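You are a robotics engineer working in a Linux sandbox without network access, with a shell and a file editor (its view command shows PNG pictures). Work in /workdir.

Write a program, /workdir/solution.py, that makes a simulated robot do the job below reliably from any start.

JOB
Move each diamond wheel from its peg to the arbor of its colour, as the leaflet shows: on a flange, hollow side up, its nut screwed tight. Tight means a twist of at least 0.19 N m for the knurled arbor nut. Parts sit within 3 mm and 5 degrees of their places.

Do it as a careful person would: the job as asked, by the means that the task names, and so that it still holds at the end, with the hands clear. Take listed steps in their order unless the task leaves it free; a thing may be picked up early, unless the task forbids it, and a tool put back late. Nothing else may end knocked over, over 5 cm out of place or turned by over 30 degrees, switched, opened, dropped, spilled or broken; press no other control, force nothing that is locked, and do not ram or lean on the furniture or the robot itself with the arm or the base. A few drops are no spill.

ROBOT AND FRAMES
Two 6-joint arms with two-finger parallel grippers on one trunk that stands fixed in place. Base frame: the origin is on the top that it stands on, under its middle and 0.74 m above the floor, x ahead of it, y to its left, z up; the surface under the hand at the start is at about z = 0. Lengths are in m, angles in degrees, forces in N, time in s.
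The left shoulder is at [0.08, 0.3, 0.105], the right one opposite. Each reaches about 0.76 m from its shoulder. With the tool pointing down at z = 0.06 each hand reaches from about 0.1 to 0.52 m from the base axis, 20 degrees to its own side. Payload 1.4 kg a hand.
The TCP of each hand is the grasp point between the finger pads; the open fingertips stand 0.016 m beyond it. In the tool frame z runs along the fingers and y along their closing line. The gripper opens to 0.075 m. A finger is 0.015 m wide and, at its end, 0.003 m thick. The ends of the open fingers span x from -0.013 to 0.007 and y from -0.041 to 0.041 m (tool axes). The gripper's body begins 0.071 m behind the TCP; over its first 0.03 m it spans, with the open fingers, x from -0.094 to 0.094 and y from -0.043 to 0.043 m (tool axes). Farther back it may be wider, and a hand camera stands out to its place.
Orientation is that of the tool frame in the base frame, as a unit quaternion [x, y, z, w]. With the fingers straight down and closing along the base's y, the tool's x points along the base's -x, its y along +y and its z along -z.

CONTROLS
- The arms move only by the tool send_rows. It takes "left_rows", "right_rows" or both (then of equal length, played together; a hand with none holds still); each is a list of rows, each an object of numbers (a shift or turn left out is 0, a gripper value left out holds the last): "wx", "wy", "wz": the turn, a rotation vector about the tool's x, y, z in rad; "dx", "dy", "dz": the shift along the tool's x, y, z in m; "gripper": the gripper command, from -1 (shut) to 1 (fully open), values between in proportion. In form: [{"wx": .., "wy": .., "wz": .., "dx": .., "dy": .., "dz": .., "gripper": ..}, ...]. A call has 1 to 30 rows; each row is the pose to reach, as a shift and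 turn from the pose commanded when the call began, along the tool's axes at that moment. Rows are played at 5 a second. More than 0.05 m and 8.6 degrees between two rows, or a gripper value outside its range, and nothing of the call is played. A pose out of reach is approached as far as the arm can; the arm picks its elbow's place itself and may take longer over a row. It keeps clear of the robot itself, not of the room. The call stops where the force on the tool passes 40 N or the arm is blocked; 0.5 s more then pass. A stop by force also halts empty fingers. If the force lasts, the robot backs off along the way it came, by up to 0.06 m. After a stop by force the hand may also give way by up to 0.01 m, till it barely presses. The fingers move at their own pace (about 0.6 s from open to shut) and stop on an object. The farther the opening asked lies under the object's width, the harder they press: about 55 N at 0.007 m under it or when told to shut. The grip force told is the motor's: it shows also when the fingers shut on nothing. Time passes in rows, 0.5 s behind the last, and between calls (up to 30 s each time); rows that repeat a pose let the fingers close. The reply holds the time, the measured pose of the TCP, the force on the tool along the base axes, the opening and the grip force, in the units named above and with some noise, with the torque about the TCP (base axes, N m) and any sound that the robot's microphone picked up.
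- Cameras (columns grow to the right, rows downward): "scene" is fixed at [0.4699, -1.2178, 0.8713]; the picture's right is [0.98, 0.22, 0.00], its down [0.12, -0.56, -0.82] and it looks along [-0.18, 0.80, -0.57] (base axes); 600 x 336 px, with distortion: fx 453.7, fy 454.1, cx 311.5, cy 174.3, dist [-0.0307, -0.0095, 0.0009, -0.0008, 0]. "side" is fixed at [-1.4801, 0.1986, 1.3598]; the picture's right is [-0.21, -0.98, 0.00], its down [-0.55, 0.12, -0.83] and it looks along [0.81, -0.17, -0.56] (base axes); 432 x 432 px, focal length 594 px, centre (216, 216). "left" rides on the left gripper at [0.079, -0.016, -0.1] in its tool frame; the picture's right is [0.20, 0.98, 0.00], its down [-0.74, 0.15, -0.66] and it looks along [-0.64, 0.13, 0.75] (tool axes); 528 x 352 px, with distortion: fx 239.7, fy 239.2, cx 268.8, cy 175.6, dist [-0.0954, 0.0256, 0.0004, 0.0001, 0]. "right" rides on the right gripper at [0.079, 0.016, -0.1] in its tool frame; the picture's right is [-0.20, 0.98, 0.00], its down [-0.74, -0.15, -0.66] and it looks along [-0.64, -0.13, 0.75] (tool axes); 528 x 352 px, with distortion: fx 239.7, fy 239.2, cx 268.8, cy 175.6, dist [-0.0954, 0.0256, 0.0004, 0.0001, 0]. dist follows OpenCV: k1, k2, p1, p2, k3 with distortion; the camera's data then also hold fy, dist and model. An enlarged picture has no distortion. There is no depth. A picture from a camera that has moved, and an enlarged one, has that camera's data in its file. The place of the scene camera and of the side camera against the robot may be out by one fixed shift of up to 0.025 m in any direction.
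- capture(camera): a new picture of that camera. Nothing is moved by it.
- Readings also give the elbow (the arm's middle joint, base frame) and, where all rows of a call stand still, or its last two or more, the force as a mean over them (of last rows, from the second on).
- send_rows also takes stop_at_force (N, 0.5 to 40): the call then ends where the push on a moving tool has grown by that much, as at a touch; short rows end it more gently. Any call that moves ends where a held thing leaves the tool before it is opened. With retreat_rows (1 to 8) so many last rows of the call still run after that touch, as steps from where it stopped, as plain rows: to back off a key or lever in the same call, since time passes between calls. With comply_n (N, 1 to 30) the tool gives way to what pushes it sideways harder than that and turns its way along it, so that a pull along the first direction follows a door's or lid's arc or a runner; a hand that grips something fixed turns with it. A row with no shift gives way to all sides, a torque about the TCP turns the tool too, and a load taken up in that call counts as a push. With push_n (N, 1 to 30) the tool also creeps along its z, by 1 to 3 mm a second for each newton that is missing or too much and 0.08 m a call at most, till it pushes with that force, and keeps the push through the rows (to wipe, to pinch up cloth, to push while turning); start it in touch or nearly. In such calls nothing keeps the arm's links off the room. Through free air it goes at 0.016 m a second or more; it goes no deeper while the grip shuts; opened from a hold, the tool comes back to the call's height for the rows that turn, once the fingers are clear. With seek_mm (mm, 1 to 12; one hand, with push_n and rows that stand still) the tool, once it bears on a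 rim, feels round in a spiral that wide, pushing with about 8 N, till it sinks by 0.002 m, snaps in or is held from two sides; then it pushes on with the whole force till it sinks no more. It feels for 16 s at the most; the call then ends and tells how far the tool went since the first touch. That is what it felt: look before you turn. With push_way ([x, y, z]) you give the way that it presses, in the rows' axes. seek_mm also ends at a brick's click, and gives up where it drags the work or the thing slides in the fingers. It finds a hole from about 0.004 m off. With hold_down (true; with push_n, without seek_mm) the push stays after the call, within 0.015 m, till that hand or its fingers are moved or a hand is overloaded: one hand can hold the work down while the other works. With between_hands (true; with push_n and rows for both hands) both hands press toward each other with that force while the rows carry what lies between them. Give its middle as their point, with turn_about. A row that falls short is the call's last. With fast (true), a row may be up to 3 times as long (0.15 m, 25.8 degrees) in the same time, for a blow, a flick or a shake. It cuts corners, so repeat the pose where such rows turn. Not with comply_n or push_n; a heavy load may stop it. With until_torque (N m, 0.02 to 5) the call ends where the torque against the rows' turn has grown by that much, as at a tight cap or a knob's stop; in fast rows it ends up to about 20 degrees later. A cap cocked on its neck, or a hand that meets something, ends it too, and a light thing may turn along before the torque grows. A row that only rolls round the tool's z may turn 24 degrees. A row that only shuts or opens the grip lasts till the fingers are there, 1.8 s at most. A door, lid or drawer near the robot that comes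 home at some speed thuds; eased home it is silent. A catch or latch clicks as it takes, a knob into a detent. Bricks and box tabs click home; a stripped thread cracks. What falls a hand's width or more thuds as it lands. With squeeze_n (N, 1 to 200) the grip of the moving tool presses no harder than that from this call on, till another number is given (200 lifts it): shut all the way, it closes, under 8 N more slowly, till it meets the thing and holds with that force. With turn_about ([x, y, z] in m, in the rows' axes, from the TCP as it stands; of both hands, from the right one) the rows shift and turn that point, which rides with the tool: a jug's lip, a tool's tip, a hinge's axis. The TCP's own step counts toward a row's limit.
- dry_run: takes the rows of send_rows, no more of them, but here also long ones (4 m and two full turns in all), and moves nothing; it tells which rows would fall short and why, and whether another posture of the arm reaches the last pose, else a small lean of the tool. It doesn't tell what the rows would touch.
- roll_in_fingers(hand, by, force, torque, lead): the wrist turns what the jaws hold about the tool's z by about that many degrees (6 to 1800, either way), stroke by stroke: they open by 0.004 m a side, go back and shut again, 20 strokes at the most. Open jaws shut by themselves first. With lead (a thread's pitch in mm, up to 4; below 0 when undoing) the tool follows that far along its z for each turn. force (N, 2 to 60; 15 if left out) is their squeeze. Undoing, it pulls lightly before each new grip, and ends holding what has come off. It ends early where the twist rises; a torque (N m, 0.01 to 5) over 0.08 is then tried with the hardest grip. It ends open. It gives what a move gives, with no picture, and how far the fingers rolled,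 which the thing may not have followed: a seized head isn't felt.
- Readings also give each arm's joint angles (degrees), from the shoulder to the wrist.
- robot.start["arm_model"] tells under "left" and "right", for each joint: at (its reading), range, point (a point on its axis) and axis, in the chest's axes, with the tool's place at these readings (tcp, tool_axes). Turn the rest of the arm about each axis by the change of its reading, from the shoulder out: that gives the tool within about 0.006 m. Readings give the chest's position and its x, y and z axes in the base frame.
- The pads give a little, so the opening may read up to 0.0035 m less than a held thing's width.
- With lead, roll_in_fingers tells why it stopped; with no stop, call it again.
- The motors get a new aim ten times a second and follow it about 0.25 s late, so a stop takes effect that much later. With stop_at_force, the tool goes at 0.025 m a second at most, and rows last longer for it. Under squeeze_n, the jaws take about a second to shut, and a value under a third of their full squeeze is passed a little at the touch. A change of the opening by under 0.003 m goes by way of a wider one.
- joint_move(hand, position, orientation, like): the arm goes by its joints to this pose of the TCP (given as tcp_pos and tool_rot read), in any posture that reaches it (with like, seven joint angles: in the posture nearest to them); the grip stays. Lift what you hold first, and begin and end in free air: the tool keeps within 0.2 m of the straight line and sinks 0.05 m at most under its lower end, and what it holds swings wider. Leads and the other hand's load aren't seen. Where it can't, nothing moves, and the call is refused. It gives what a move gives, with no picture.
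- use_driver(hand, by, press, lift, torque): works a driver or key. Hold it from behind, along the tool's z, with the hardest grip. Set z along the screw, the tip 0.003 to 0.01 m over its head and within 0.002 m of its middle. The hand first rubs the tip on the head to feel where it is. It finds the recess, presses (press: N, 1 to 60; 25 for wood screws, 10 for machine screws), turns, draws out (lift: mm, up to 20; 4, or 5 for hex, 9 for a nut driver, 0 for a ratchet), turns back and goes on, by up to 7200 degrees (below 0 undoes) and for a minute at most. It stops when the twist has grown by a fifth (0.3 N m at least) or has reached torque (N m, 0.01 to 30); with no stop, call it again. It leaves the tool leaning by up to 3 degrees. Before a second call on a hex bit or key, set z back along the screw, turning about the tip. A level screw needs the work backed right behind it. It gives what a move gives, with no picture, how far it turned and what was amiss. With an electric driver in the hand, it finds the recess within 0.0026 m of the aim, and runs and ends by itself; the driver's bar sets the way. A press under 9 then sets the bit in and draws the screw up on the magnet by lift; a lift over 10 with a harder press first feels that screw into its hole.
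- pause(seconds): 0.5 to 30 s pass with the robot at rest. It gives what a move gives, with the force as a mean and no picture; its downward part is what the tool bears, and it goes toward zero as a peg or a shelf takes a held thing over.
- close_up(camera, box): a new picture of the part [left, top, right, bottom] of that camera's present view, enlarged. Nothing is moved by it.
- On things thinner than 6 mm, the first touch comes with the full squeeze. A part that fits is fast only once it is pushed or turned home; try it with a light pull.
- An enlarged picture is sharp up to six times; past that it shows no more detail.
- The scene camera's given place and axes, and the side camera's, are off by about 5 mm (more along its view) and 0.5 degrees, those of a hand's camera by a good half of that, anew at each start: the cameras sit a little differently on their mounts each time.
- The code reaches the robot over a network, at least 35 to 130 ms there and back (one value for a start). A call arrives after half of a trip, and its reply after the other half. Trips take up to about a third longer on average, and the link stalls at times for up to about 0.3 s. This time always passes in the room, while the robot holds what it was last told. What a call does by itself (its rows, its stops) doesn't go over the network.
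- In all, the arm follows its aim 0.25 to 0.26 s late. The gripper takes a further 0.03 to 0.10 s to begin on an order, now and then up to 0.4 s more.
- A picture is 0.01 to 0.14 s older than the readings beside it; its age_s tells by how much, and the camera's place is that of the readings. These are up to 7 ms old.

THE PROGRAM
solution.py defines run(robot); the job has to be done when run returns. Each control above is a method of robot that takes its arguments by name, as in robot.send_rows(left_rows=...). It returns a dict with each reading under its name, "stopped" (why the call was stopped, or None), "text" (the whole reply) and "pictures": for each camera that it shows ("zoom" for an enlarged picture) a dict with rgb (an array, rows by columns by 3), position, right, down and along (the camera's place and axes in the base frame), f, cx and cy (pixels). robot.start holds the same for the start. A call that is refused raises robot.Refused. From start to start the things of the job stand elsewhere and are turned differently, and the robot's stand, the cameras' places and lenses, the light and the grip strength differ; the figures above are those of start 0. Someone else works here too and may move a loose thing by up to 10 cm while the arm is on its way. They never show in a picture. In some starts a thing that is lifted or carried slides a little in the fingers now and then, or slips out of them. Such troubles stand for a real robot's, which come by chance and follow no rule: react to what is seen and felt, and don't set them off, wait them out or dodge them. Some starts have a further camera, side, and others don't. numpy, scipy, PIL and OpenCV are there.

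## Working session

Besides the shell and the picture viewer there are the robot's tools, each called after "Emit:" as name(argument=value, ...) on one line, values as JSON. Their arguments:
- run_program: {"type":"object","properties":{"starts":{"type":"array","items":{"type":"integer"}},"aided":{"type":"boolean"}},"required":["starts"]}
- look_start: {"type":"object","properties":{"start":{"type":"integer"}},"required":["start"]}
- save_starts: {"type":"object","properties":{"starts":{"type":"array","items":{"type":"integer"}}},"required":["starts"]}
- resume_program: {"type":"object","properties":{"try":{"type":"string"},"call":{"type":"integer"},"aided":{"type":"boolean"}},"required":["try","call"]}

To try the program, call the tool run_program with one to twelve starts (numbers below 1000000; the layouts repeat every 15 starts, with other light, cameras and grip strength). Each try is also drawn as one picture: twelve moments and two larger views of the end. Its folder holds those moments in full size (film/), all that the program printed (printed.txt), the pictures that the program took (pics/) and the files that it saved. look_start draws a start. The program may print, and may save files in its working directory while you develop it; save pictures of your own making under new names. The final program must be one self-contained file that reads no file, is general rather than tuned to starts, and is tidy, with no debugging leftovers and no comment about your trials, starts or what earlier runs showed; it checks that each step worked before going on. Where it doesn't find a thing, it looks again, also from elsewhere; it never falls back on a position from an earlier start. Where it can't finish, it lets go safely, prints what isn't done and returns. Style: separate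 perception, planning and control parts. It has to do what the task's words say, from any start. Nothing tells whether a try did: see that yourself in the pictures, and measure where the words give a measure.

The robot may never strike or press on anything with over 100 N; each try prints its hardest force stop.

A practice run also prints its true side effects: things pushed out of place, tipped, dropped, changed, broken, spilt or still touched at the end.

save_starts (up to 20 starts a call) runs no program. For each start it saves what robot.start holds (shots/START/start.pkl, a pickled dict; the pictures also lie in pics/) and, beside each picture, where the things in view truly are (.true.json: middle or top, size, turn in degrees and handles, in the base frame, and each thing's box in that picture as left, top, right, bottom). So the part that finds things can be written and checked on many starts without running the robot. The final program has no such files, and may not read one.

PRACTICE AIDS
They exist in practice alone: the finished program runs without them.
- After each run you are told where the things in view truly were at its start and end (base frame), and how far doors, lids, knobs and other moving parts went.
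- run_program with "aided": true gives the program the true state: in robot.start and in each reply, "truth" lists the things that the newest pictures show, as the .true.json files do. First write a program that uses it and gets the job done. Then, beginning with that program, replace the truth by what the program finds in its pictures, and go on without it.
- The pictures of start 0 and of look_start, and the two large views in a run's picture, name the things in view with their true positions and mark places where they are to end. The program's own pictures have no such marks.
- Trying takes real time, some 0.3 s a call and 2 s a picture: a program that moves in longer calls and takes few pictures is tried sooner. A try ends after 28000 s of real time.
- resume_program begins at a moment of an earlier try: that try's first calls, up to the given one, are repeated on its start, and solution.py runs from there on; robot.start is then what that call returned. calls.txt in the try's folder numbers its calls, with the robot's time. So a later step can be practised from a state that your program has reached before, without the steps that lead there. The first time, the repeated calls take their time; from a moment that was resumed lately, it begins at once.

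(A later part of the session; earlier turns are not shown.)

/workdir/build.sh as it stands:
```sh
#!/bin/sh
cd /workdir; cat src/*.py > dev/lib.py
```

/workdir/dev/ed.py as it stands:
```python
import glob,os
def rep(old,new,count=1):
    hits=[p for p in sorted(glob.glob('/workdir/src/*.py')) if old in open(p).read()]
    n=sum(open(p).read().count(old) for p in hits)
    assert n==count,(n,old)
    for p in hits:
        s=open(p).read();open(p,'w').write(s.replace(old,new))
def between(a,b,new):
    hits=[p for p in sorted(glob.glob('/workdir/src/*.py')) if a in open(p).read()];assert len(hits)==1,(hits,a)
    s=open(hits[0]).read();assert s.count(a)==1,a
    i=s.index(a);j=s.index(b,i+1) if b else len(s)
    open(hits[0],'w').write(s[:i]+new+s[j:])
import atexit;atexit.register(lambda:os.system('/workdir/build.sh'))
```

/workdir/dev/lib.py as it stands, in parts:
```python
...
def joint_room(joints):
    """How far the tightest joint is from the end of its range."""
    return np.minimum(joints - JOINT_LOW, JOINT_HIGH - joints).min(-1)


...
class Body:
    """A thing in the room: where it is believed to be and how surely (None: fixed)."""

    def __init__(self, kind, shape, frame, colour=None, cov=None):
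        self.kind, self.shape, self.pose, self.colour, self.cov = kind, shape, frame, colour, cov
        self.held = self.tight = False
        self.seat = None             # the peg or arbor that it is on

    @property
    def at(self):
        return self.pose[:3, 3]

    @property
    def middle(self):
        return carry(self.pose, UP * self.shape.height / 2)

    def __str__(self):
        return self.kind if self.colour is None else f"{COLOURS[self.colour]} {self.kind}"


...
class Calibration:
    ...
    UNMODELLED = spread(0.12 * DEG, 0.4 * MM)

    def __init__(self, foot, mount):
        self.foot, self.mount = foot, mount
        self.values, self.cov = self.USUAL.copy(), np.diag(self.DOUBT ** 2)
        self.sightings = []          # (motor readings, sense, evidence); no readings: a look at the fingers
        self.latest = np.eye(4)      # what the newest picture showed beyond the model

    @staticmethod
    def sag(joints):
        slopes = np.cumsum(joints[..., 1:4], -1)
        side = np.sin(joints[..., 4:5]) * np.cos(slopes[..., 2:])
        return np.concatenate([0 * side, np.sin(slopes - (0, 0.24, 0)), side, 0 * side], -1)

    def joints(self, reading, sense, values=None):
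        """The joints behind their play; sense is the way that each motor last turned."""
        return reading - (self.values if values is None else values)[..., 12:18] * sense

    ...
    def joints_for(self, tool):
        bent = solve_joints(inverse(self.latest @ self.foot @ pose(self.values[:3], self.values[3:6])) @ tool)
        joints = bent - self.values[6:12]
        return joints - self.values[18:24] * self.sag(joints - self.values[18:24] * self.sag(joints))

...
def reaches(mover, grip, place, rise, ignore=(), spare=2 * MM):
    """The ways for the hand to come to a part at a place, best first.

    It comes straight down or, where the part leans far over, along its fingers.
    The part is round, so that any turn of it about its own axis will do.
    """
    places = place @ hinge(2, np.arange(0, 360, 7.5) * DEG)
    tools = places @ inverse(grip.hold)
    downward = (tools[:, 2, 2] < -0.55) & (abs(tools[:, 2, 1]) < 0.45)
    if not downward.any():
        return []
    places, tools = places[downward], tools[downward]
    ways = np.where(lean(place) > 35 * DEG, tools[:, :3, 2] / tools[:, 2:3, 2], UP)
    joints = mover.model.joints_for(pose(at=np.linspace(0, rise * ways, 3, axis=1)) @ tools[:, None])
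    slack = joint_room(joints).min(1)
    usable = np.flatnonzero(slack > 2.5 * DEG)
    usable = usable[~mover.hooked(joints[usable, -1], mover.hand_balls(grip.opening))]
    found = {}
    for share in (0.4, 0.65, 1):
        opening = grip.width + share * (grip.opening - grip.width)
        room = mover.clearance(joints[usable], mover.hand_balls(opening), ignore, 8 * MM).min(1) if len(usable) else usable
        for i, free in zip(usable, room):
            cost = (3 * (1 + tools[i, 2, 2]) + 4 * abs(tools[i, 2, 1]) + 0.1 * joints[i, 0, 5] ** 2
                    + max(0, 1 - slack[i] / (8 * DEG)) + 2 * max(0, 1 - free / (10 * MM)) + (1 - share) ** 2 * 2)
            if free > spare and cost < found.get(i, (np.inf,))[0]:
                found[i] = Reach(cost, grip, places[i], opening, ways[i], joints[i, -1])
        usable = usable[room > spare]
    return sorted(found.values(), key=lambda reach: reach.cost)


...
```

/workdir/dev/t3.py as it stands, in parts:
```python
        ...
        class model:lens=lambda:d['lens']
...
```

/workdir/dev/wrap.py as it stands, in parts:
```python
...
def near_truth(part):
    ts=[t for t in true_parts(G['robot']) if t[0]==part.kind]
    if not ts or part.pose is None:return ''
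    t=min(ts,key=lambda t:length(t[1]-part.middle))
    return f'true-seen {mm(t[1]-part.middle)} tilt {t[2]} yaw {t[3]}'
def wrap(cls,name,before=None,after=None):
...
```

```bash
cd /workdir && W=175 ./lg 020_start48 59 155 "mv|trim|jaws|look|fingers" | grep -v SEARCH | sed 's/true-seen//; s/yaw.*//' | awk '/route/{printf "%s ", $0; next}{print}' | cut -c1-200 | head -70; cat src/35_search.py | sed -n '/def likely_spots/,/^def /p'
```

```text
#59 t0  ident nut [78. 28. 22.] 0.33 (([96.2, 48.9, 12. ]), (0.0))  [-142.2 -157.8 -12. ] tilt 0 
#59 t0  route 3 [90. 0. 42. 82. 0. 0.] 0.5s #62 t23  route 2 [ 21. -25. 108. 66. -11. -5.] 0.1s #67 t27  ident nut [-226. 266. 22.] 0.28 (([-230. , 288.4, -0. ]), (0.0))  [ 184.1 -397.2 0. ] tilt 0 
#68 t27  ident nut [ 32. 198. 22.] 0.27 (([ 8.4, 180.3, -0. ]), (0.0))  [ -54.4 -289.1 0. ] tilt 0 
#69 t27  ident nut [ -8. 100. 22.] 0.39 (([-22.7, 120.8, 0. ]), (0.0))  [ -23.2 -229.7 -0. ] tilt 0 
#70 t27  ident nut [112. 100. 22.] 0.33 (([82. , 95.2, 0. ]), (0.0))  [218.5 44.9 -0. ] tilt 0 
#72 t27  route 2 [ 67. -17. 95. 73. 31. 62.] 0.1s #76 t32  ident nut [200. 170. 22.] 0.29 (([156. , 158.1, 8. ]), (0.0))  [144.5 -18.1 -8. ] tilt 0 
#77 t32  ident nut [ 52. 180. 22.] 0.3 (([ 18.3, 160.7, 8. ]), (0.0))  [ -64.3 -269.6 -8. ] tilt 0 
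#78 t32  ident nut [-92. 188. 22.] 0.23 (([-81.8, 186.2, 8. ]), (0.0))  [ 35.8 -295. -8. ] tilt 0 
#79 t32  ident nut [-24. 108. 22.] 0.35 (([-41.2, 128.5, 0. ]), (0.0))  [ -4.8 -237.4 -0. ] tilt 0 
#81 t32  route 2 [-10. -19. 115. 53. -39. -88.] 0.0s #85 t38  ident nut [-106. 106. 22.] 0.3 (([-86. , 118.7, 0. ]), (0.0))  [ 40. -227.6 -0. ] tilt 0 
#86 t38  ident nut [140. 224. 22.] 0.23 (([147.9, 250.3, 0. ]), (0.0))  [ 152.6 -110.3 -0. ] tilt 0 
#87 t38  ident nut [-16. 224. 22.] 0.22 (([ 3.3, 191.6, -0. ]), (0.0))  [297.2 -51.5 0. ] tilt 0 
#89 t38  route 2 [ 3. -14. 107. 77. -29. -43.] 0.1s #93 t42  ident nut [-460. 140. 22.] 0.3 (([-452.5, 126.5, 0. ]), (0.0))  [ 406.6 -235.4 -0. ] tilt 0 
#94 t42  ident nut [120. 96. 22.] 0.41 (([106.8, 121. , -0. ]), (0.0))  [193.8 19. 0. ] tilt 0 
#95 t42  ident nut [ 0. 96. 22.] 0.39 (([-14.3, 117.5, 0. ]), (0.0))  [ -31.7 -226.3 -0. ] tilt 0 
#96 t42  ident nut [-120. 96. 22.] 0.34 (([-106.2, 77.3, 0. ]), (0.0))  [ 60.3 -186.2 -0. ] tilt 0 
#98 t42  ident nut [-460. 140. 22.] 0.3 (([-452.6, 126.7, 0. ]), (0.0))  [ 406.6 -235.6 -0. ] tilt 0 
#99 t42  ident nut [120. 96. 22.] 0.33 (([ 98.5, 106.5, 0. ]), (0.0))  [202. 33.6 -0. ] tilt 0 
#100 t42  ident nut [ 2. 96. 22.] 0.39 (([-14.3, 117.7, 0. ]), (0.0))  [ -31.7 -226.5 -0. ] tilt 0 
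#101 t42  ident nut [-120. 96. 22.] 0.35 (([-148. , 116.4, 0. ]), (0.0))  [ 102. -225.3 -0. ] tilt 0 
#101 t42  route 2 [ -5. -18. 101. 71. -26. 103.] 0.0s #105 t50  ident nut [-102. -224. 22.] 0.33 (([-100.5, -222.6, -0. ]), (0.0))  [ 54.6 113.8 0. ] tilt 0 
#106 t50  ident nut [-148. -186. 22.] 0.26 (([-142.1, -182. , -0. ]), (0.0))  [96.2 73.1 0. ] tilt 0 
#107 t50  ident nut [154. 190. 22.] 0.32 (([135.1, 197.2, -0. ]), (0.0))  [165.4 -57.1 0. ] tilt 0 
#108 t50  ident nut [-178. 16. 22.] 0.4 (([-157.9, 35.9, 12. ]), (0.0))  [ 111.9 -144.7 -12. ] tilt 0 
#108 t50  route 2 [ 53. -7. 87. 78. -17. 22.] 0.1s #112 t57  ident nut [-488. 154. 22.] 0.27 (([-498.9, 168.3, -0. ]), (0.0))  [ 452.9 -277.2 0. ] tilt 0 
#113 t57  ident nut [-216. 348. 22.] 0.26 (([-214.5, 373.6, -0. ]), (0.0))  [ 168.5 -482.5 0. ] tilt 0 
#114 t57  ident nut [-218. 290. 22.] 0.24 (([-219.2, 258.4, -0. ]), (0.0))  [ 173.2 -367.3 0. ] tilt 0 
#115 t57  ident nut [ 96. 120. 22.] 0.32 (([ 62.4, 107.5, 8. ]), (0.0))  [238.1 32.5 -8. ] tilt 0 
#118 t57  ident nut [-342. -62. 22.] 0.31 (([-320. , -41.2, 0. ]), (0.0))  [274.1 -67.7 -0. ] tilt 0 
#119 t57  ident nut [-146. -258. 22.] 0.31 (([-135. , -251.2, -0. ]), (0.0))  [ 89. 142.4 0. ] tilt 0 
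#120 t57  ident nut [-54. 30. 22.] 0.22 (([-93.5, 18.4, 12. ]), (0.0))  [ 47.6 -127.3 -12. ] tilt 0 
#121 t57  ident nut [-208. -18. 22.] 0.28 (([-201.8, -25.2, -0. ]), (0.0))  [155.8 -83.7 0. ] tilt 0 
#123 t57  ident nut [-342. -62. 22.] 0.31 (([-319.6, -40.6, 0. ]), (0.0))  [273.6 -68.3 -0. ] tilt 0 
#124 t57  ident nut [-208. -18. 22.] 0.25 (([-201.3, -25.1, -0. ]), (0.0))  [155.4 -83.7 0. ] tilt 0 
#125 t57  ident nut [-44. 34. 22.] 0.19 (([-37.2, 20.6, 12. ]), (0.0))  [ -8.7 -129.4 -12. ] tilt 0 
#126 t57  ident nut [ 0. 48. 22.] 0.18 (([-40.8, 19. , 12. ]), (0.0))  [ -5.1 -127.9 -12. ] tilt 0 
#128 t57  ident nut [420. 168. 22.] 0.29 (([402.7, 156.9, 0. ]), (0.0))  [-102.2 -16.9 -0. ] tilt 0 
#129 t57  ident nut [-8. 46. 22.] 0.18 (([-36.4, 30.3, 12. ]), (0.0))  [ -9.6 -139.2 -12. ] tilt 0 
#130 t57  ident nut [-50. 32. 22.] 0.23 (([-93.5, 18.9, 12. ]), (0.0))  [ 47.5 -127.8 -12. ] tilt 0 
#131 t57  ident nut [146. 96. 22.] 0.11 (([154.5, 102.2, -0. ]), (0.0))  [146. 37.9 0. ] tilt 0 
#133 t57  ident nut [428. 176. 22.] 0.33 (([395.6, 155.7, -0. ]), (0.0))  [-95.1 -15.7 0. ] tilt 0 
#134 t57  ident nut [-48. 32. 22.] 0.18 (([-37.8, 20.7, 12. ]), (0.0))  [ -8.2 -129.5 -12. ] tilt 0 
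#135 t57  ident nut [-6. 46. 22.] 0.16 (([-19.3, 25.9, 12. ]), (0.0))  [ -26.7 -134.8 -12. ] tilt 0 
#136 t57  ident nut [158. 102. 22.] 0.1 (([159. , 102.2, -0. ]), (0.0))  [141.6 37.9 0. ] tilt 0 
#139 t57  ident nut [-130. -240. 22.] 0.41 (([-123.5, -266.7, 0. ]), (0.0))  [ 77.5 157.8 -0. ] tilt 0 
#140 t57  ident nut [-370. -82. 22.] 0.49 (([-377.5, -86.4, -0. ]), (0.0))  [331.6 -22.5 0. ] tilt 0 
#141 t57  ident nut [-206. 24. 22.] 0.47 (([-191.2, 22.2, -0. ]), (0.0))  [ 145.2 -131. 0. ] tilt 0 
#142 t57  ident nut [-218. -36. 22.] 0.47 (([-186.5, -31.9, 0. ]), (0.0))  [140.6 -77. -0. ] tilt 0 
#144 t57  ident nut [-208. 258. 22.] 0.21 (([-201.4, 272.9, -0. ]), (0.0))  [ 155.4 -381.7 0. ] tilt 0 
#145 t57  ident nut [-468. 118. 22.] 0.24 (([-484.1, 97.9, -0. ]), (0.0))  [ 438.1 -206.8 0. ] tilt 0 
#146 t57  ident nut [-208. 12. 22.] 0.43 (([-191.3, 22.6, -0. ]), (0.0))  [ 145.3 -131.5 0. ] tilt 0 
#147 t57  ident nut [-300. -4. 22.] 0.39 (([-269.3, 2.6, 0. ]), (0.0))  [ 223.4 -111.5 -0. ] tilt 0 
#149 t57  ident nut [ 142. -200. 22.] 0.43 (([ 173.1, -195.2, 0. ]), (0.0))  [ 7.2 -1.3 -0. ] tilt 0 
#151 t57  ident nut [174. 170. 22.] 0.25 (([149. , 149.2, 8. ]), (0.0))  [151.5 -9.1 -8. ] tilt 0 
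#151 t57  route 2 [ 15. -16. 111. 67. 23. 46.] 0.0s #155 t68  ident nut [ 158. -186. 22.] 0.87 (([ 179. , -196.9, 0. ]), (0.0))  [ 1.3 0.4 -0. ] tilt 0 
#155 t68  examined 1.01
#155 t68 STEP flange
#155 t68 PLAN flange [-259.6 -5.8 -0. ] -> blue arbor ('right', (0.0), (0.0), (75.0), ([ 76., 18., 102., 63., 2., -1.]), ([130., 0., 28.])) 0.7s
#155 t68 == take
def likely_spots(shot, part):
    """Points on the bench where the middle of such a part may be showing, likeliest first."""
    step, view, eye = 2 * MM, shot.views[-1], shot.camera[:3, 3]
    height = part.shape.height if part.kind == "flange" else part.shape.height / 2
    grid = level_grid(BENCH_LOW, BENCH_HIGH, height, step)
    seen = local(shot.camera, grid)
    behind = (eye + (grid - eye) * eye[2] / (eye[2] - height))[..., :2]
    shown = view.shows(seen, 2) & (length(seen) < 2.8 * eye[2]) & ((behind > BENCH_LOW) & (behind < BENCH_HIGH)).all(-1)
    grey = sample(view.channels[..., GREY].copy(), np.clip(view.project(seen), 0, view.size - 1))

    def mean(values, cells):
        total, count = (cv2.blur(np.float32(a), (cells, cells)) for a in (values * shown, shown))
        return total / (count + 0.02)

    if part.kind == "flange":
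        score = 0.55 * ring_response(grey, 24.7 * MM / step) + 0.45 * ring_response(grey, 11 * MM / step)
    elif part.kind == "nut":
        dark = np.clip(1 - mean(grey, 15) / (mean(grey, 61) + 1), 0, 1)
        score = dark - mean(sample(view.painted(), view.project(seen)).max(2), 15) / 2
    else:
        score = mean(sample(view.painted(), view.project(seen))[..., part.colour], 33)
    whole = cv2.blur(np.float32(shown), (31, 31)) > 0.93
    return [grid[cell] + UP * (part.shape.height / 2 - height) for cell in peaks_of(score * whole, 0.2, 17, 30)]


def resting_turns(part):
```

```bash
cd /workdir/dev && grep -n "joint_room" ../src/*.py | cut -c1-150; python - <<'E'
from ed import *
rep("    slack = joint_room(joints).min(1)\n","    slack = joint_room(np.array([joints, joints + mover.model.zeros])).min((0, 2))\n")
rep('''    @staticmethod
    def sag(joints):''','''    @property
    def zeros(self):
        return self.values[6:12]

    @staticmethod
    def sag(joints):''')
rep("        joints = bent - self.values[6:12]\n","        joints = bent - self.zeros\n")
E
cd ..; ./ev 019_start1026 150 2000 | cut -c1-140 | head -70
```

```text
../src/15_kinematics.py:41:def joint_room(joints):
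../src/55_motion.py:111:        ends = np.vstack([start, goal, ends[joint_room(ends) > 2 * DEG]])
../src/55_motion.py:117:        more = more[joint_room(more) > 2 * DEG]
../src/60_grips.py:54:    slack = joint_room(joints).min(1)
../src/70_arm.py:144:        if joint_room(joints[-1]) < -3 * DEG:
../src/70_arm.py:151:        if joint_room(self.model.joints_for(above)) > -DEG:
../src/80_job.py:359:            free = (room.min(1) > 2 * MM) & (joint_room(way) > -DEG)
#168 PLAN flange [-307 201 0 ] -> green arbor 'right', 0.43, -5, 75, [ 62, 51, 48, 79, -6, 108], [-130, 0, 28]
#181 INJECTED DROP flange 6 30
#184  LOSE flange [-264 147 73] recover true-seen [-15 10 -73] tilt 0 yaw -5.0
#188 SEARCH missing []
#188 PLAN flange [-281 159 0 ] -> green arbor 'right', 0.08, 5, 75, [68, 49, 50, 76, -2, 1], [-130, 0, 28] 0.
#218 PLAN blue wheel [-130 145 24] -> blue arbor 'right', 0, 0, 24, [43, 39, 61, 80, -1, 6], [130, 0, 42] 1.6
#231 INJECTED DROP blue wheel 8 23
#234  LOSE blue wheel [44 79 93] recover true-seen [-36 -9 -84] tilt 166 yaw -25.0
#241 SEARCH missing ['blue wheel']
#256 SEARCH missing []
#257 PLAN blue wheel [ 5 71 39] -> blue arbor 'right', 7.77, -135, 41, [ 26, -6, 124, 34, -11, -16], [ 260 , -25
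#277  LOSE blue wheel [ 260 -254 37] measure true-seen [37 -3 0] tilt 90 yaw 134.0
#277 PRINT the blue wheel did not come to rest as it should.
#280 PLAN green wheel [ 0 145 24] -> green arbor 'right', 0.52, 0, 24, [ 37, 39, 62, 80, -1, -23], [-130, 0, 42]
#292 INJECTED DROP green wheel 10 17
#295  LOSE green wheel [-131 4 83] recover true-seen [-20 93 -70] tilt 159 yaw -49.0
#299 SEARCH missing ['green wheel']
#306 SEARCH missing []
#306 PLAN red wheel [130 145 24] -> red arbor 'right', 0.66, 5, 24, [ 9, 43, 54, 80, 3, 47], [ 0, 0, 42]
#315 INJECTED DROP red wheel 6 18
#318  LOSE red wheel [41 65 89] recover true-seen [-22 16 -65] tilt 90 yaw 44.0
#322 PLAN red wheel [ 9 83 37] -> red arbor 'right', 6.21, 50, 24, [ 0, 44, 68, 83, -42, 33], [ 200, -140, 0]
#327 PLAN green wheel [-155 96 40 ] -> green arbor 'right', 12.21, -140, 41, [ 44, 12, 100, 61, -29, -109], [-247 
#340 PRINT the right arm finds no free way.
#351 PLAN red wheel [34 81 36] -> red arbor 'right', 5.94, 50, 24, [ 55, 13, 116, 38, 40, -76], [ 200, -140, 0.
#376 PLAN red wheel [ 200 -142 0] -> red arbor 'right', 0.39, 0, 24, [-18, 21, 94, 65, -1, -3], [ 0, 0, 42] 1
#402 PLAN green wheel [-311 -227 36] -> green arbor 'right', 10.83, -135, 41, [ 74, 8, 131, 76, -37, 51], [-273 
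#425 PLAN green wheel [-269 -164 33] -> green arbor 'right', 5.36, 50, 24, [145, 22, 108, 81, 24, -48], [-380, -
#426 PRINT the right arm finds no free way.
#427 PLAN blue wheel [ 298 -255 36] -> blue arbor 'right', 4.68, 50, 24, [-17, 37, 84, 76, 36, -53], [ 240, -240.
#447 PLAN blue wheel [ 240 -239 0] -> blue arbor 'right', 0.39, 0, 24, [-49, 25, 88, 67, 0, 4], [130, 0, 42]
#476 PLAN green wheel [-269 -164 33] -> green arbor 'right', 7.02, 50, 24, [144, 26, 104, 85, 21, -52], [-380, -
#477 PRINT the right arm finds no free way.
#477 PLAN green wheel [-269 -164 33] -> green arbor 'right', 10, -135, 41, [ 61, 19, 118, 84, -27, 37], [ 240 
#490 PRINT the fingers did not close on the green wheel.
#491 PLAN green wheel [-268 -164 34 ] -> green arbor 'right', 5.37, 50, 24, [146, 22, 108, 81, 24, -48], [-380, -
#492 PRINT the right arm finds no free way.
#492 PLAN green wheel [-268 -164 34 ] -> green arbor 'left', 11.58, -135, 41, [-70, 28, 101, 46, 47, -87], [-372.1
#509  LOSE green wheel [-268 -164 34 ] review true-seen [-256 -105 3] tilt 90 yaw 155.0
#509 SEARCH missing ['green wheel']
#640 PRINT no wheel can be brought to its arbor.
```

```bash
cd /workdir && cat src/10_geometry.py src/20_shapes.py
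```

```text
"""Mount three diamond wheels on their arbors: flanges first, then wheels, then nuts.

Everything is reckoned in the frame of the arbor plate: its origin lies on the bench
under the middle arbor, x runs along the row of arbors and y towards the feed pegs.
Lengths are in metres and angles in radians; a pose is a 4 x 4 matrix.
"""
import contextlib
import itertools
import re
from collections import Counter, namedtuple

import cv2
import numpy as np
from scipy.sparse.csgraph import dijkstra
from scipy.spatial.transform import Rotation

MM = 1e-3
DEG = np.pi / 180
UP = np.array([0.0, 0.0, 1.0])


class Setback(Exception):
    """A step did not work; the state has to be looked at again."""


# --------------------------------------------------------------------------- geometry

def pose(turn=(0, 0, 0), at=(0, 0, 0)):
    """Poses from rotation vectors and positions, broadcast against each other."""
    turn, at = np.broadcast_arrays(np.asarray(turn, float), np.asarray(at, float))
    out = np.zeros(at.shape[:-1] + (4, 4))
    matrices = Rotation.from_rotvec(np.array(turn).reshape(-1, 3)).as_matrix()
    out[..., :3, :3] = matrices.reshape(at.shape[:-1] + (3, 3))
    out[..., :3, 3] = at
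    out[..., 3, 3] = 1
    return out


def hinge(axis, angle, at=(0, 0, 0)):
    """Poses turned about one coordinate axis (0, 1 or 2)."""
    out = np.tile(np.eye(4), np.shape(angle) + (1, 1))
    i, j = (axis + 1) % 3, (axis + 2) % 3
    out[..., i, i] = out[..., j, j] = np.cos(angle)
    out[..., j, i] = np.sin(angle)
    out[..., i, j] = -out[..., j, i]
    out[..., :3, 3] = at
    return out


def shift(x=0.0, y=0.0, z=0.0):
    return hinge(2, 0.0, (x, y, z))


inverse = np.linalg.inv


def carry(frame, points):
    """Points of a frame, given in the frame's parent."""
    return np.asarray(points) @ frame[:3, :3].T + frame[:3, 3]


def local(frame, points):
    return (np.asarray(points) - frame[:3, 3]) @ frame[:3, :3]


def nudge(frame, step):
    """Turn a frame about its own origin by step[:3] and shift it by step[3:]."""
    step = np.asarray(step)
    out = pose(step[..., :3]) @ frame
    out[..., :3, 3] = frame[..., :3, 3] + step[..., 3:]
    return out


def gap(a, b):
    """The step that nudges a into b."""
    turn = b[..., :3, :3] @ np.swapaxes(a[..., :3, :3], -1, -2)
    vector = Rotation.from_matrix(turn.reshape(-1, 3, 3)).as_rotvec().reshape(turn.shape[:-1])
    return np.concatenate([vector, b[..., :3, 3] - a[..., :3, 3]], -1)


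def length(vectors):
    return np.linalg.norm(vectors, axis=-1)


def unit(vectors):
    return vectors / (length(vectors)[..., None] + 1e-12)


def lean(frame):
    """The angle between a frame's z axis and the vertical."""
    return np.arccos(np.clip(frame[..., 2, 2], -1, 1))


def circle(count):
    angle = np.linspace(0, 2 * np.pi, count, endpoint=False)
    return np.stack([np.cos(angle), np.sin(angle), 0 * angle], -1)


def spread(turn, move):
    """A pose covariance from standard deviations, one for all axes or one for each."""
    return np.diag(np.r_[np.broadcast_to(turn, 3), np.broadcast_to(move, 3)] ** 2 + 1e-14)


# ----------------------------------------------------------------- perception: shapes

COLOURS = ("red", "green", "blue")
GREY, VIVID, OWN = 3, 4, -1          # picture channel of an edge: brightness, that and any colour, the thing's colour
NEAR, FAR, BOTH = 1, -1, 0           # the half of a circle, as the camera sees it
MORE, LESS, EITHER = 1, -1, 0        # the channel inside an edge against outside


def edge_rows(points, tangents, outwards, channel, sense):
    """Edge samples, one a row: point, tangent, outward direction, channel, sense."""
    columns = np.broadcast_arrays(points, tangents, outwards)
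    return np.c_[np.hstack(columns), np.tile([channel, sense], (len(points), 1))]


def line_rows(a, b, outward, channel, sense, count):
    a, b = np.asarray(a, float), np.asarray(b, float)
    along = np.linspace(0.1, 0.9, count)[:, None]
    return edge_rows(a + along * (b - a), unit(b - a), outward, channel, sense)


def turned_rows(frame, rows):
    """Edge rows of a frame, given in the frame's parent."""
    vectors = (rows[:, :9].reshape(-1, 3) @ frame[:3, :3].T).reshape(-1, 9)
    return np.c_[vectors[:, :3] + frame[:3, 3], vectors[:, 3:], rows[:, 9:]]


class Shape:
    """A solid turned about z, with the edges that it shows. Given in millimetres.

    tubes: (inner radius, outer radius, bottom, top) make up the solid;
    rings: (radius, height, half, channel, sense) are circular edges seen from above them;
    under: the same for those seen from below;
    walls: (radius, bottom, top, channel, sense) show as two outlines each;
    lines: ready edge rows of straight edges.
    """

    def __init__(self, tubes=(), rings=(), under=(), walls=(), lines=()):
        self.tubes = np.reshape(tubes, (-1, 4)) * MM
        self.rings, self.under, self.walls, self.lines = rings, under, walls, list(lines)
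        self.radius = self.tubes[:, 1].max(initial=0)
        self.height = self.tubes[:, 3].max(initial=0)
        self.skin = np.reshape([circle(12) * radius * share + UP * z for _, radius, bottom, top in self.tubes
                                for share, z in ((1, bottom), (1, top), (0.55, bottom))], (-1, 3))

    def edges(self, eye):
        rows = [np.zeros((0, 11)), *self.lines]
        rings = [r for r in self.rings if eye[2] > r[1] * MM] + [r for r in self.under if eye[2] < r[1] * MM]
        for radius, z, half, channel, sense in rings:
            out = circle(int(24 + 1.2 * radius))
            out = out[half * (out @ eye - radius * MM) >= 0]
            rows.append(edge_rows((out * radius + UP * z) * MM, np.cross(UP, out), out, channel, sense))
        for radius, bottom, top, channel, sense in self.walls:
            if length(eye[:2]) > 1.5 * radius * MM:
                for side in (1, -1):
                    angle = np.arctan2(eye[1], eye[0]) + side * np.arccos(radius * MM / length(eye[:2]))
                    out = np.array([np.cos(angle), np.sin(angle), 0])
                    ends = [(out * radius + UP * z) * MM for z in (bottom, top)]
                    rows.append(line_rows(*ends, out, channel, sense, int(2 + (top - bottom) / 4)))
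        return np.vstack(rows)

    def hides(self, points, eye, grow=-0.6 * MM):
        """Which points lie behind the solid, grown by that much."""
        hidden = np.zeros(len(points), bool)
        ray = eye - points
        rise = np.where(abs(ray[:, 2]) < 1e-9, 1e-9, ray[:, 2])
        closest = -(points[:, :2] * ray[:, :2]).sum(1) / ((ray[:, :2] ** 2).sum(1) + 1e-12)
        for inner, outer, bottom, top in self.tubes:
            ends = [np.clip((z - points[:, 2]) / rise, 0, 1) for z in (bottom - grow, top + grow)]
            first, last = np.minimum(*ends), np.maximum(*ends)
            radii = [length(points[:, :2] + ray[:, :2] * t[:, None])
                     for t in (first, last, np.clip(closest, first, last))]
            through_wall = (np.maximum(radii[0], radii[1]) > inner - grow) | (inner == 0)
            hidden |= (last > first) & (radii[2] < outer + grow) & through_wall
        return hidden

    def distance(self, points):
        radius, z = length(points[..., :2]), points[..., 2]
        best = np.full(radius.shape, np.inf)
        for inner, outer, bottom, top in self.tubes:
            across = np.maximum(radius - outer, inner - radius) if inner else radius - outer
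            best = np.minimum(best, corner_distance(np.stack([across, np.maximum(z - top, bottom - z)], -1)))
        return best


def corner_distance(beyond):
    """Signed distance from a solid, given how far a point lies beyond its faces."""
    return length(np.maximum(beyond, 0)) + np.minimum(beyond.max(-1), 0)


def rectangle_rows(x, y, z, channel, sense, spacing):
    corners = np.array([(x[0], y[0], z), (x[1], y[0], z), (x[1], y[1], z), (x[0], y[1], z)]) * MM
    return [line_rows(a, b, np.cross(unit(b - a), UP), channel, sense, 2 + int(length(b - a) / MM / spacing))
            for a, b in zip(corners, np.roll(corners, -1, 0))]


BENCH_LOW, BENCH_HIGH, WALL_Y = np.array([-0.54, -0.33]), np.array([0.5, 0.45]), 0.47
PITCH = 130 * MM                     # between neighbouring arbors, and pegs
PEG_ROW = 145 * MM
THREAD_TOP, THREAD_LEAD, STUD_TOP = 55 * MM, 1.5 * MM, 67 * MM
PEG_SEAT = 24 * MM

ARBOR = Shape(
    tubes=[(0, 36, 12, 15), (0, 17, 15, 28), (0, 10, 28, 66)],
    rings=[(36, 15, FAR, OWN, MORE), (36, 12.5, NEAR, OWN, MORE), (16.8, 27.7, FAR, OWN, LESS),
           (8.4, 66.9, BOTH, GREY, EITHER)],
    walls=[(9.9, 30, 64, GREY, EITHER)],
    lines=rectangle_rows((-35, 35), (-53.4, -38.8), 12, OWN, MORE, 6))
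PEG = Shape(
    tubes=[(0, 20, 8, 24), (0, 9, 24, 39.5)],
    rings=[(8.2, 40, BOTH, GREY, EITHER)])
PLATES = Shape(lines=rectangle_rows((-200, 200), (-55, 55), 11.5, GREY, EITHER, 12))
FLANGE = Shape(
    tubes=[(11, 25, 0, 14)],
    rings=[(24.8, 13.8, FAR, GREY, EITHER), (24.5, 14, NEAR, GREY, EITHER), (11.25, 13.8, BOTH, GREY, EITHER),
           (25, 0.3, NEAR, GREY, EITHER), (11, 0.3, FAR, GREY, EITHER)],
    under=[(24.8, 0.3, BOTH, GREY, EITHER), (11.25, 0.3, BOTH, GREY, EITHER), (25, 13.8, NEAR, GREY, EITHER)],
    walls=[(25, 1, 13, GREY, EITHER)])
WHEEL = Shape(
    tubes=[(11, 37.5, 0, 8), (30.5, 37.5, 8, 28)],
    rings=[(37.3, 27.8, FAR, GREY, EITHER), (37.3, 26, NEAR, OWN, LESS), (37.3, 0.2, NEAR, OWN, MORE),
           (30.5, 28, NEAR, OWN, MORE), (30.5, 26, FAR, OWN, MORE), (11, 8, NEAR, OWN, LESS)],
    under=[(37.3, 0.2, FAR, OWN, MORE), (37.3, 26, NEAR, OWN, MORE), (11, 0, BOTH, GREY, EITHER)],
    walls=[(37.3, 1, 25, OWN, MORE)])
NUT = Shape(
    tubes=[(0, 17, 0, 4), (0, 14, 4, 26), (0, 19, 26, 44)],
    rings=[(18.8, 43.4, FAR, VIVID, EITHER), (18, 43.9, NEAR, GREY, LESS), (18.7, 43.2, NEAR, GREY, MORE),
           (18.9, 26.7, NEAR, VIVID, EITHER), (16.9, 0.3, NEAR, VIVID, LESS), (16.9, 3.4, FAR, VIVID, LESS)],
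    under=[(19, 43.5, NEAR, VIVID, LESS), (19, 26.5, FAR, VIVID, LESS), (16.8, 0.2, FAR, VIVID, EITHER),
           (16.9, 3.4, NEAR, VIVID, EITHER), (11, 0, BOTH, GREY, EITHER)],
    walls=[(19, 27, 42, VIVID, LESS), (14, 5, 25, VIVID, LESS)])
SHAPES = {"flange": FLANGE, "wheel": WHEEL, "nut": NUT}                   # in the leaflet's order
SEATS = {"flange": 28 * MM, "wheel": 42 * MM, "nut": 50 * MM}             # their heights on an arbor
LEAFLET_SIZE = np.array([210, 98, 268]) * MM        # half width, half depth, height
LEAFLET_FACE = hinge(0, 60 * DEG, (0, -96 * MM, 6 * MM))
LEAFLET = Shape(lines=[turned_rows(LEAFLET_FACE, rows)
                       for rows in rectangle_rows((-210, 210), (0, 303), 0, GREY, MORE, 12)])


def finger_shape(opening):
    """The outlines of both fingertips in the tool's frame."""
    tip, tip_outer, knee = (6.2, 0, 15.3), (6.2, 2.8, 15.3), (8.5, 6.3, -14.3)
    heel, spine = (-5.2, 0, 14.8), (-21, -0.4, -6)
    outline = [(tip, tip_outer, (1, 0, 1), 10), (tip_outer, knee, (0, 1, 0), 14),
               (tip, heel, (0, -1, 0), 6), (heel, spine, (0, -1, 0), 10)]
    rows = []
    for side, (a, b, out, count) in itertools.product((1, -1), outline):
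        mirror, offset = np.array([1, side, 1]), np.array([0, side * opening / 2, 0])
        rows.append(line_rows(mirror * a * MM + offset, mirror * b * MM + offset, mirror * out, GREY, LESS, count))
    return Shape(lines=rows)


def gripper_hulls(opening):
    """Convex pieces that cover what the hand camera sees of its own gripper."""
    def slab(front, back, thickness, z):
        return list(itertools.product((front, back), (-1, thickness), [z]))
    knee = slab(9.5, -29, 7.5, -14)
    pieces = [slab(7, -6, 4, 16.5) + knee, knee + slab(10, -70, 28, -66)]
    body = [itertools.product((-94, -14), (-half, half), (-110, front)) for half, front in ((52, -52), (95, -75))]
    return [np.array(piece) * (1, side, 1) * MM + (0, side * opening / 2, 0)
            for piece in pieces for side in (1, -1)] + [np.array(list(box)) * MM for box in body]


class Body:
    """A thing in the room: where it is believed to be and how surely (None: fixed)."""

    def __init__(self, kind, shape, frame, colour=None, cov=None):
        self.kind, self.shape, self.pose, self.colour, self.cov = kind, shape, frame, colour, cov
        self.held = self.tight = False
        self.seat = None             # the peg or arbor that it is on

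    @property
    def at(self):
        return self.pose[:3, 3]

    @property
    def middle(self):
        return carry(self.pose, UP * self.shape.height / 2)

    def __str__(self):
        return self.kind if self.colour is None else f"{COLOURS[self.colour]} {self.kind}"
```

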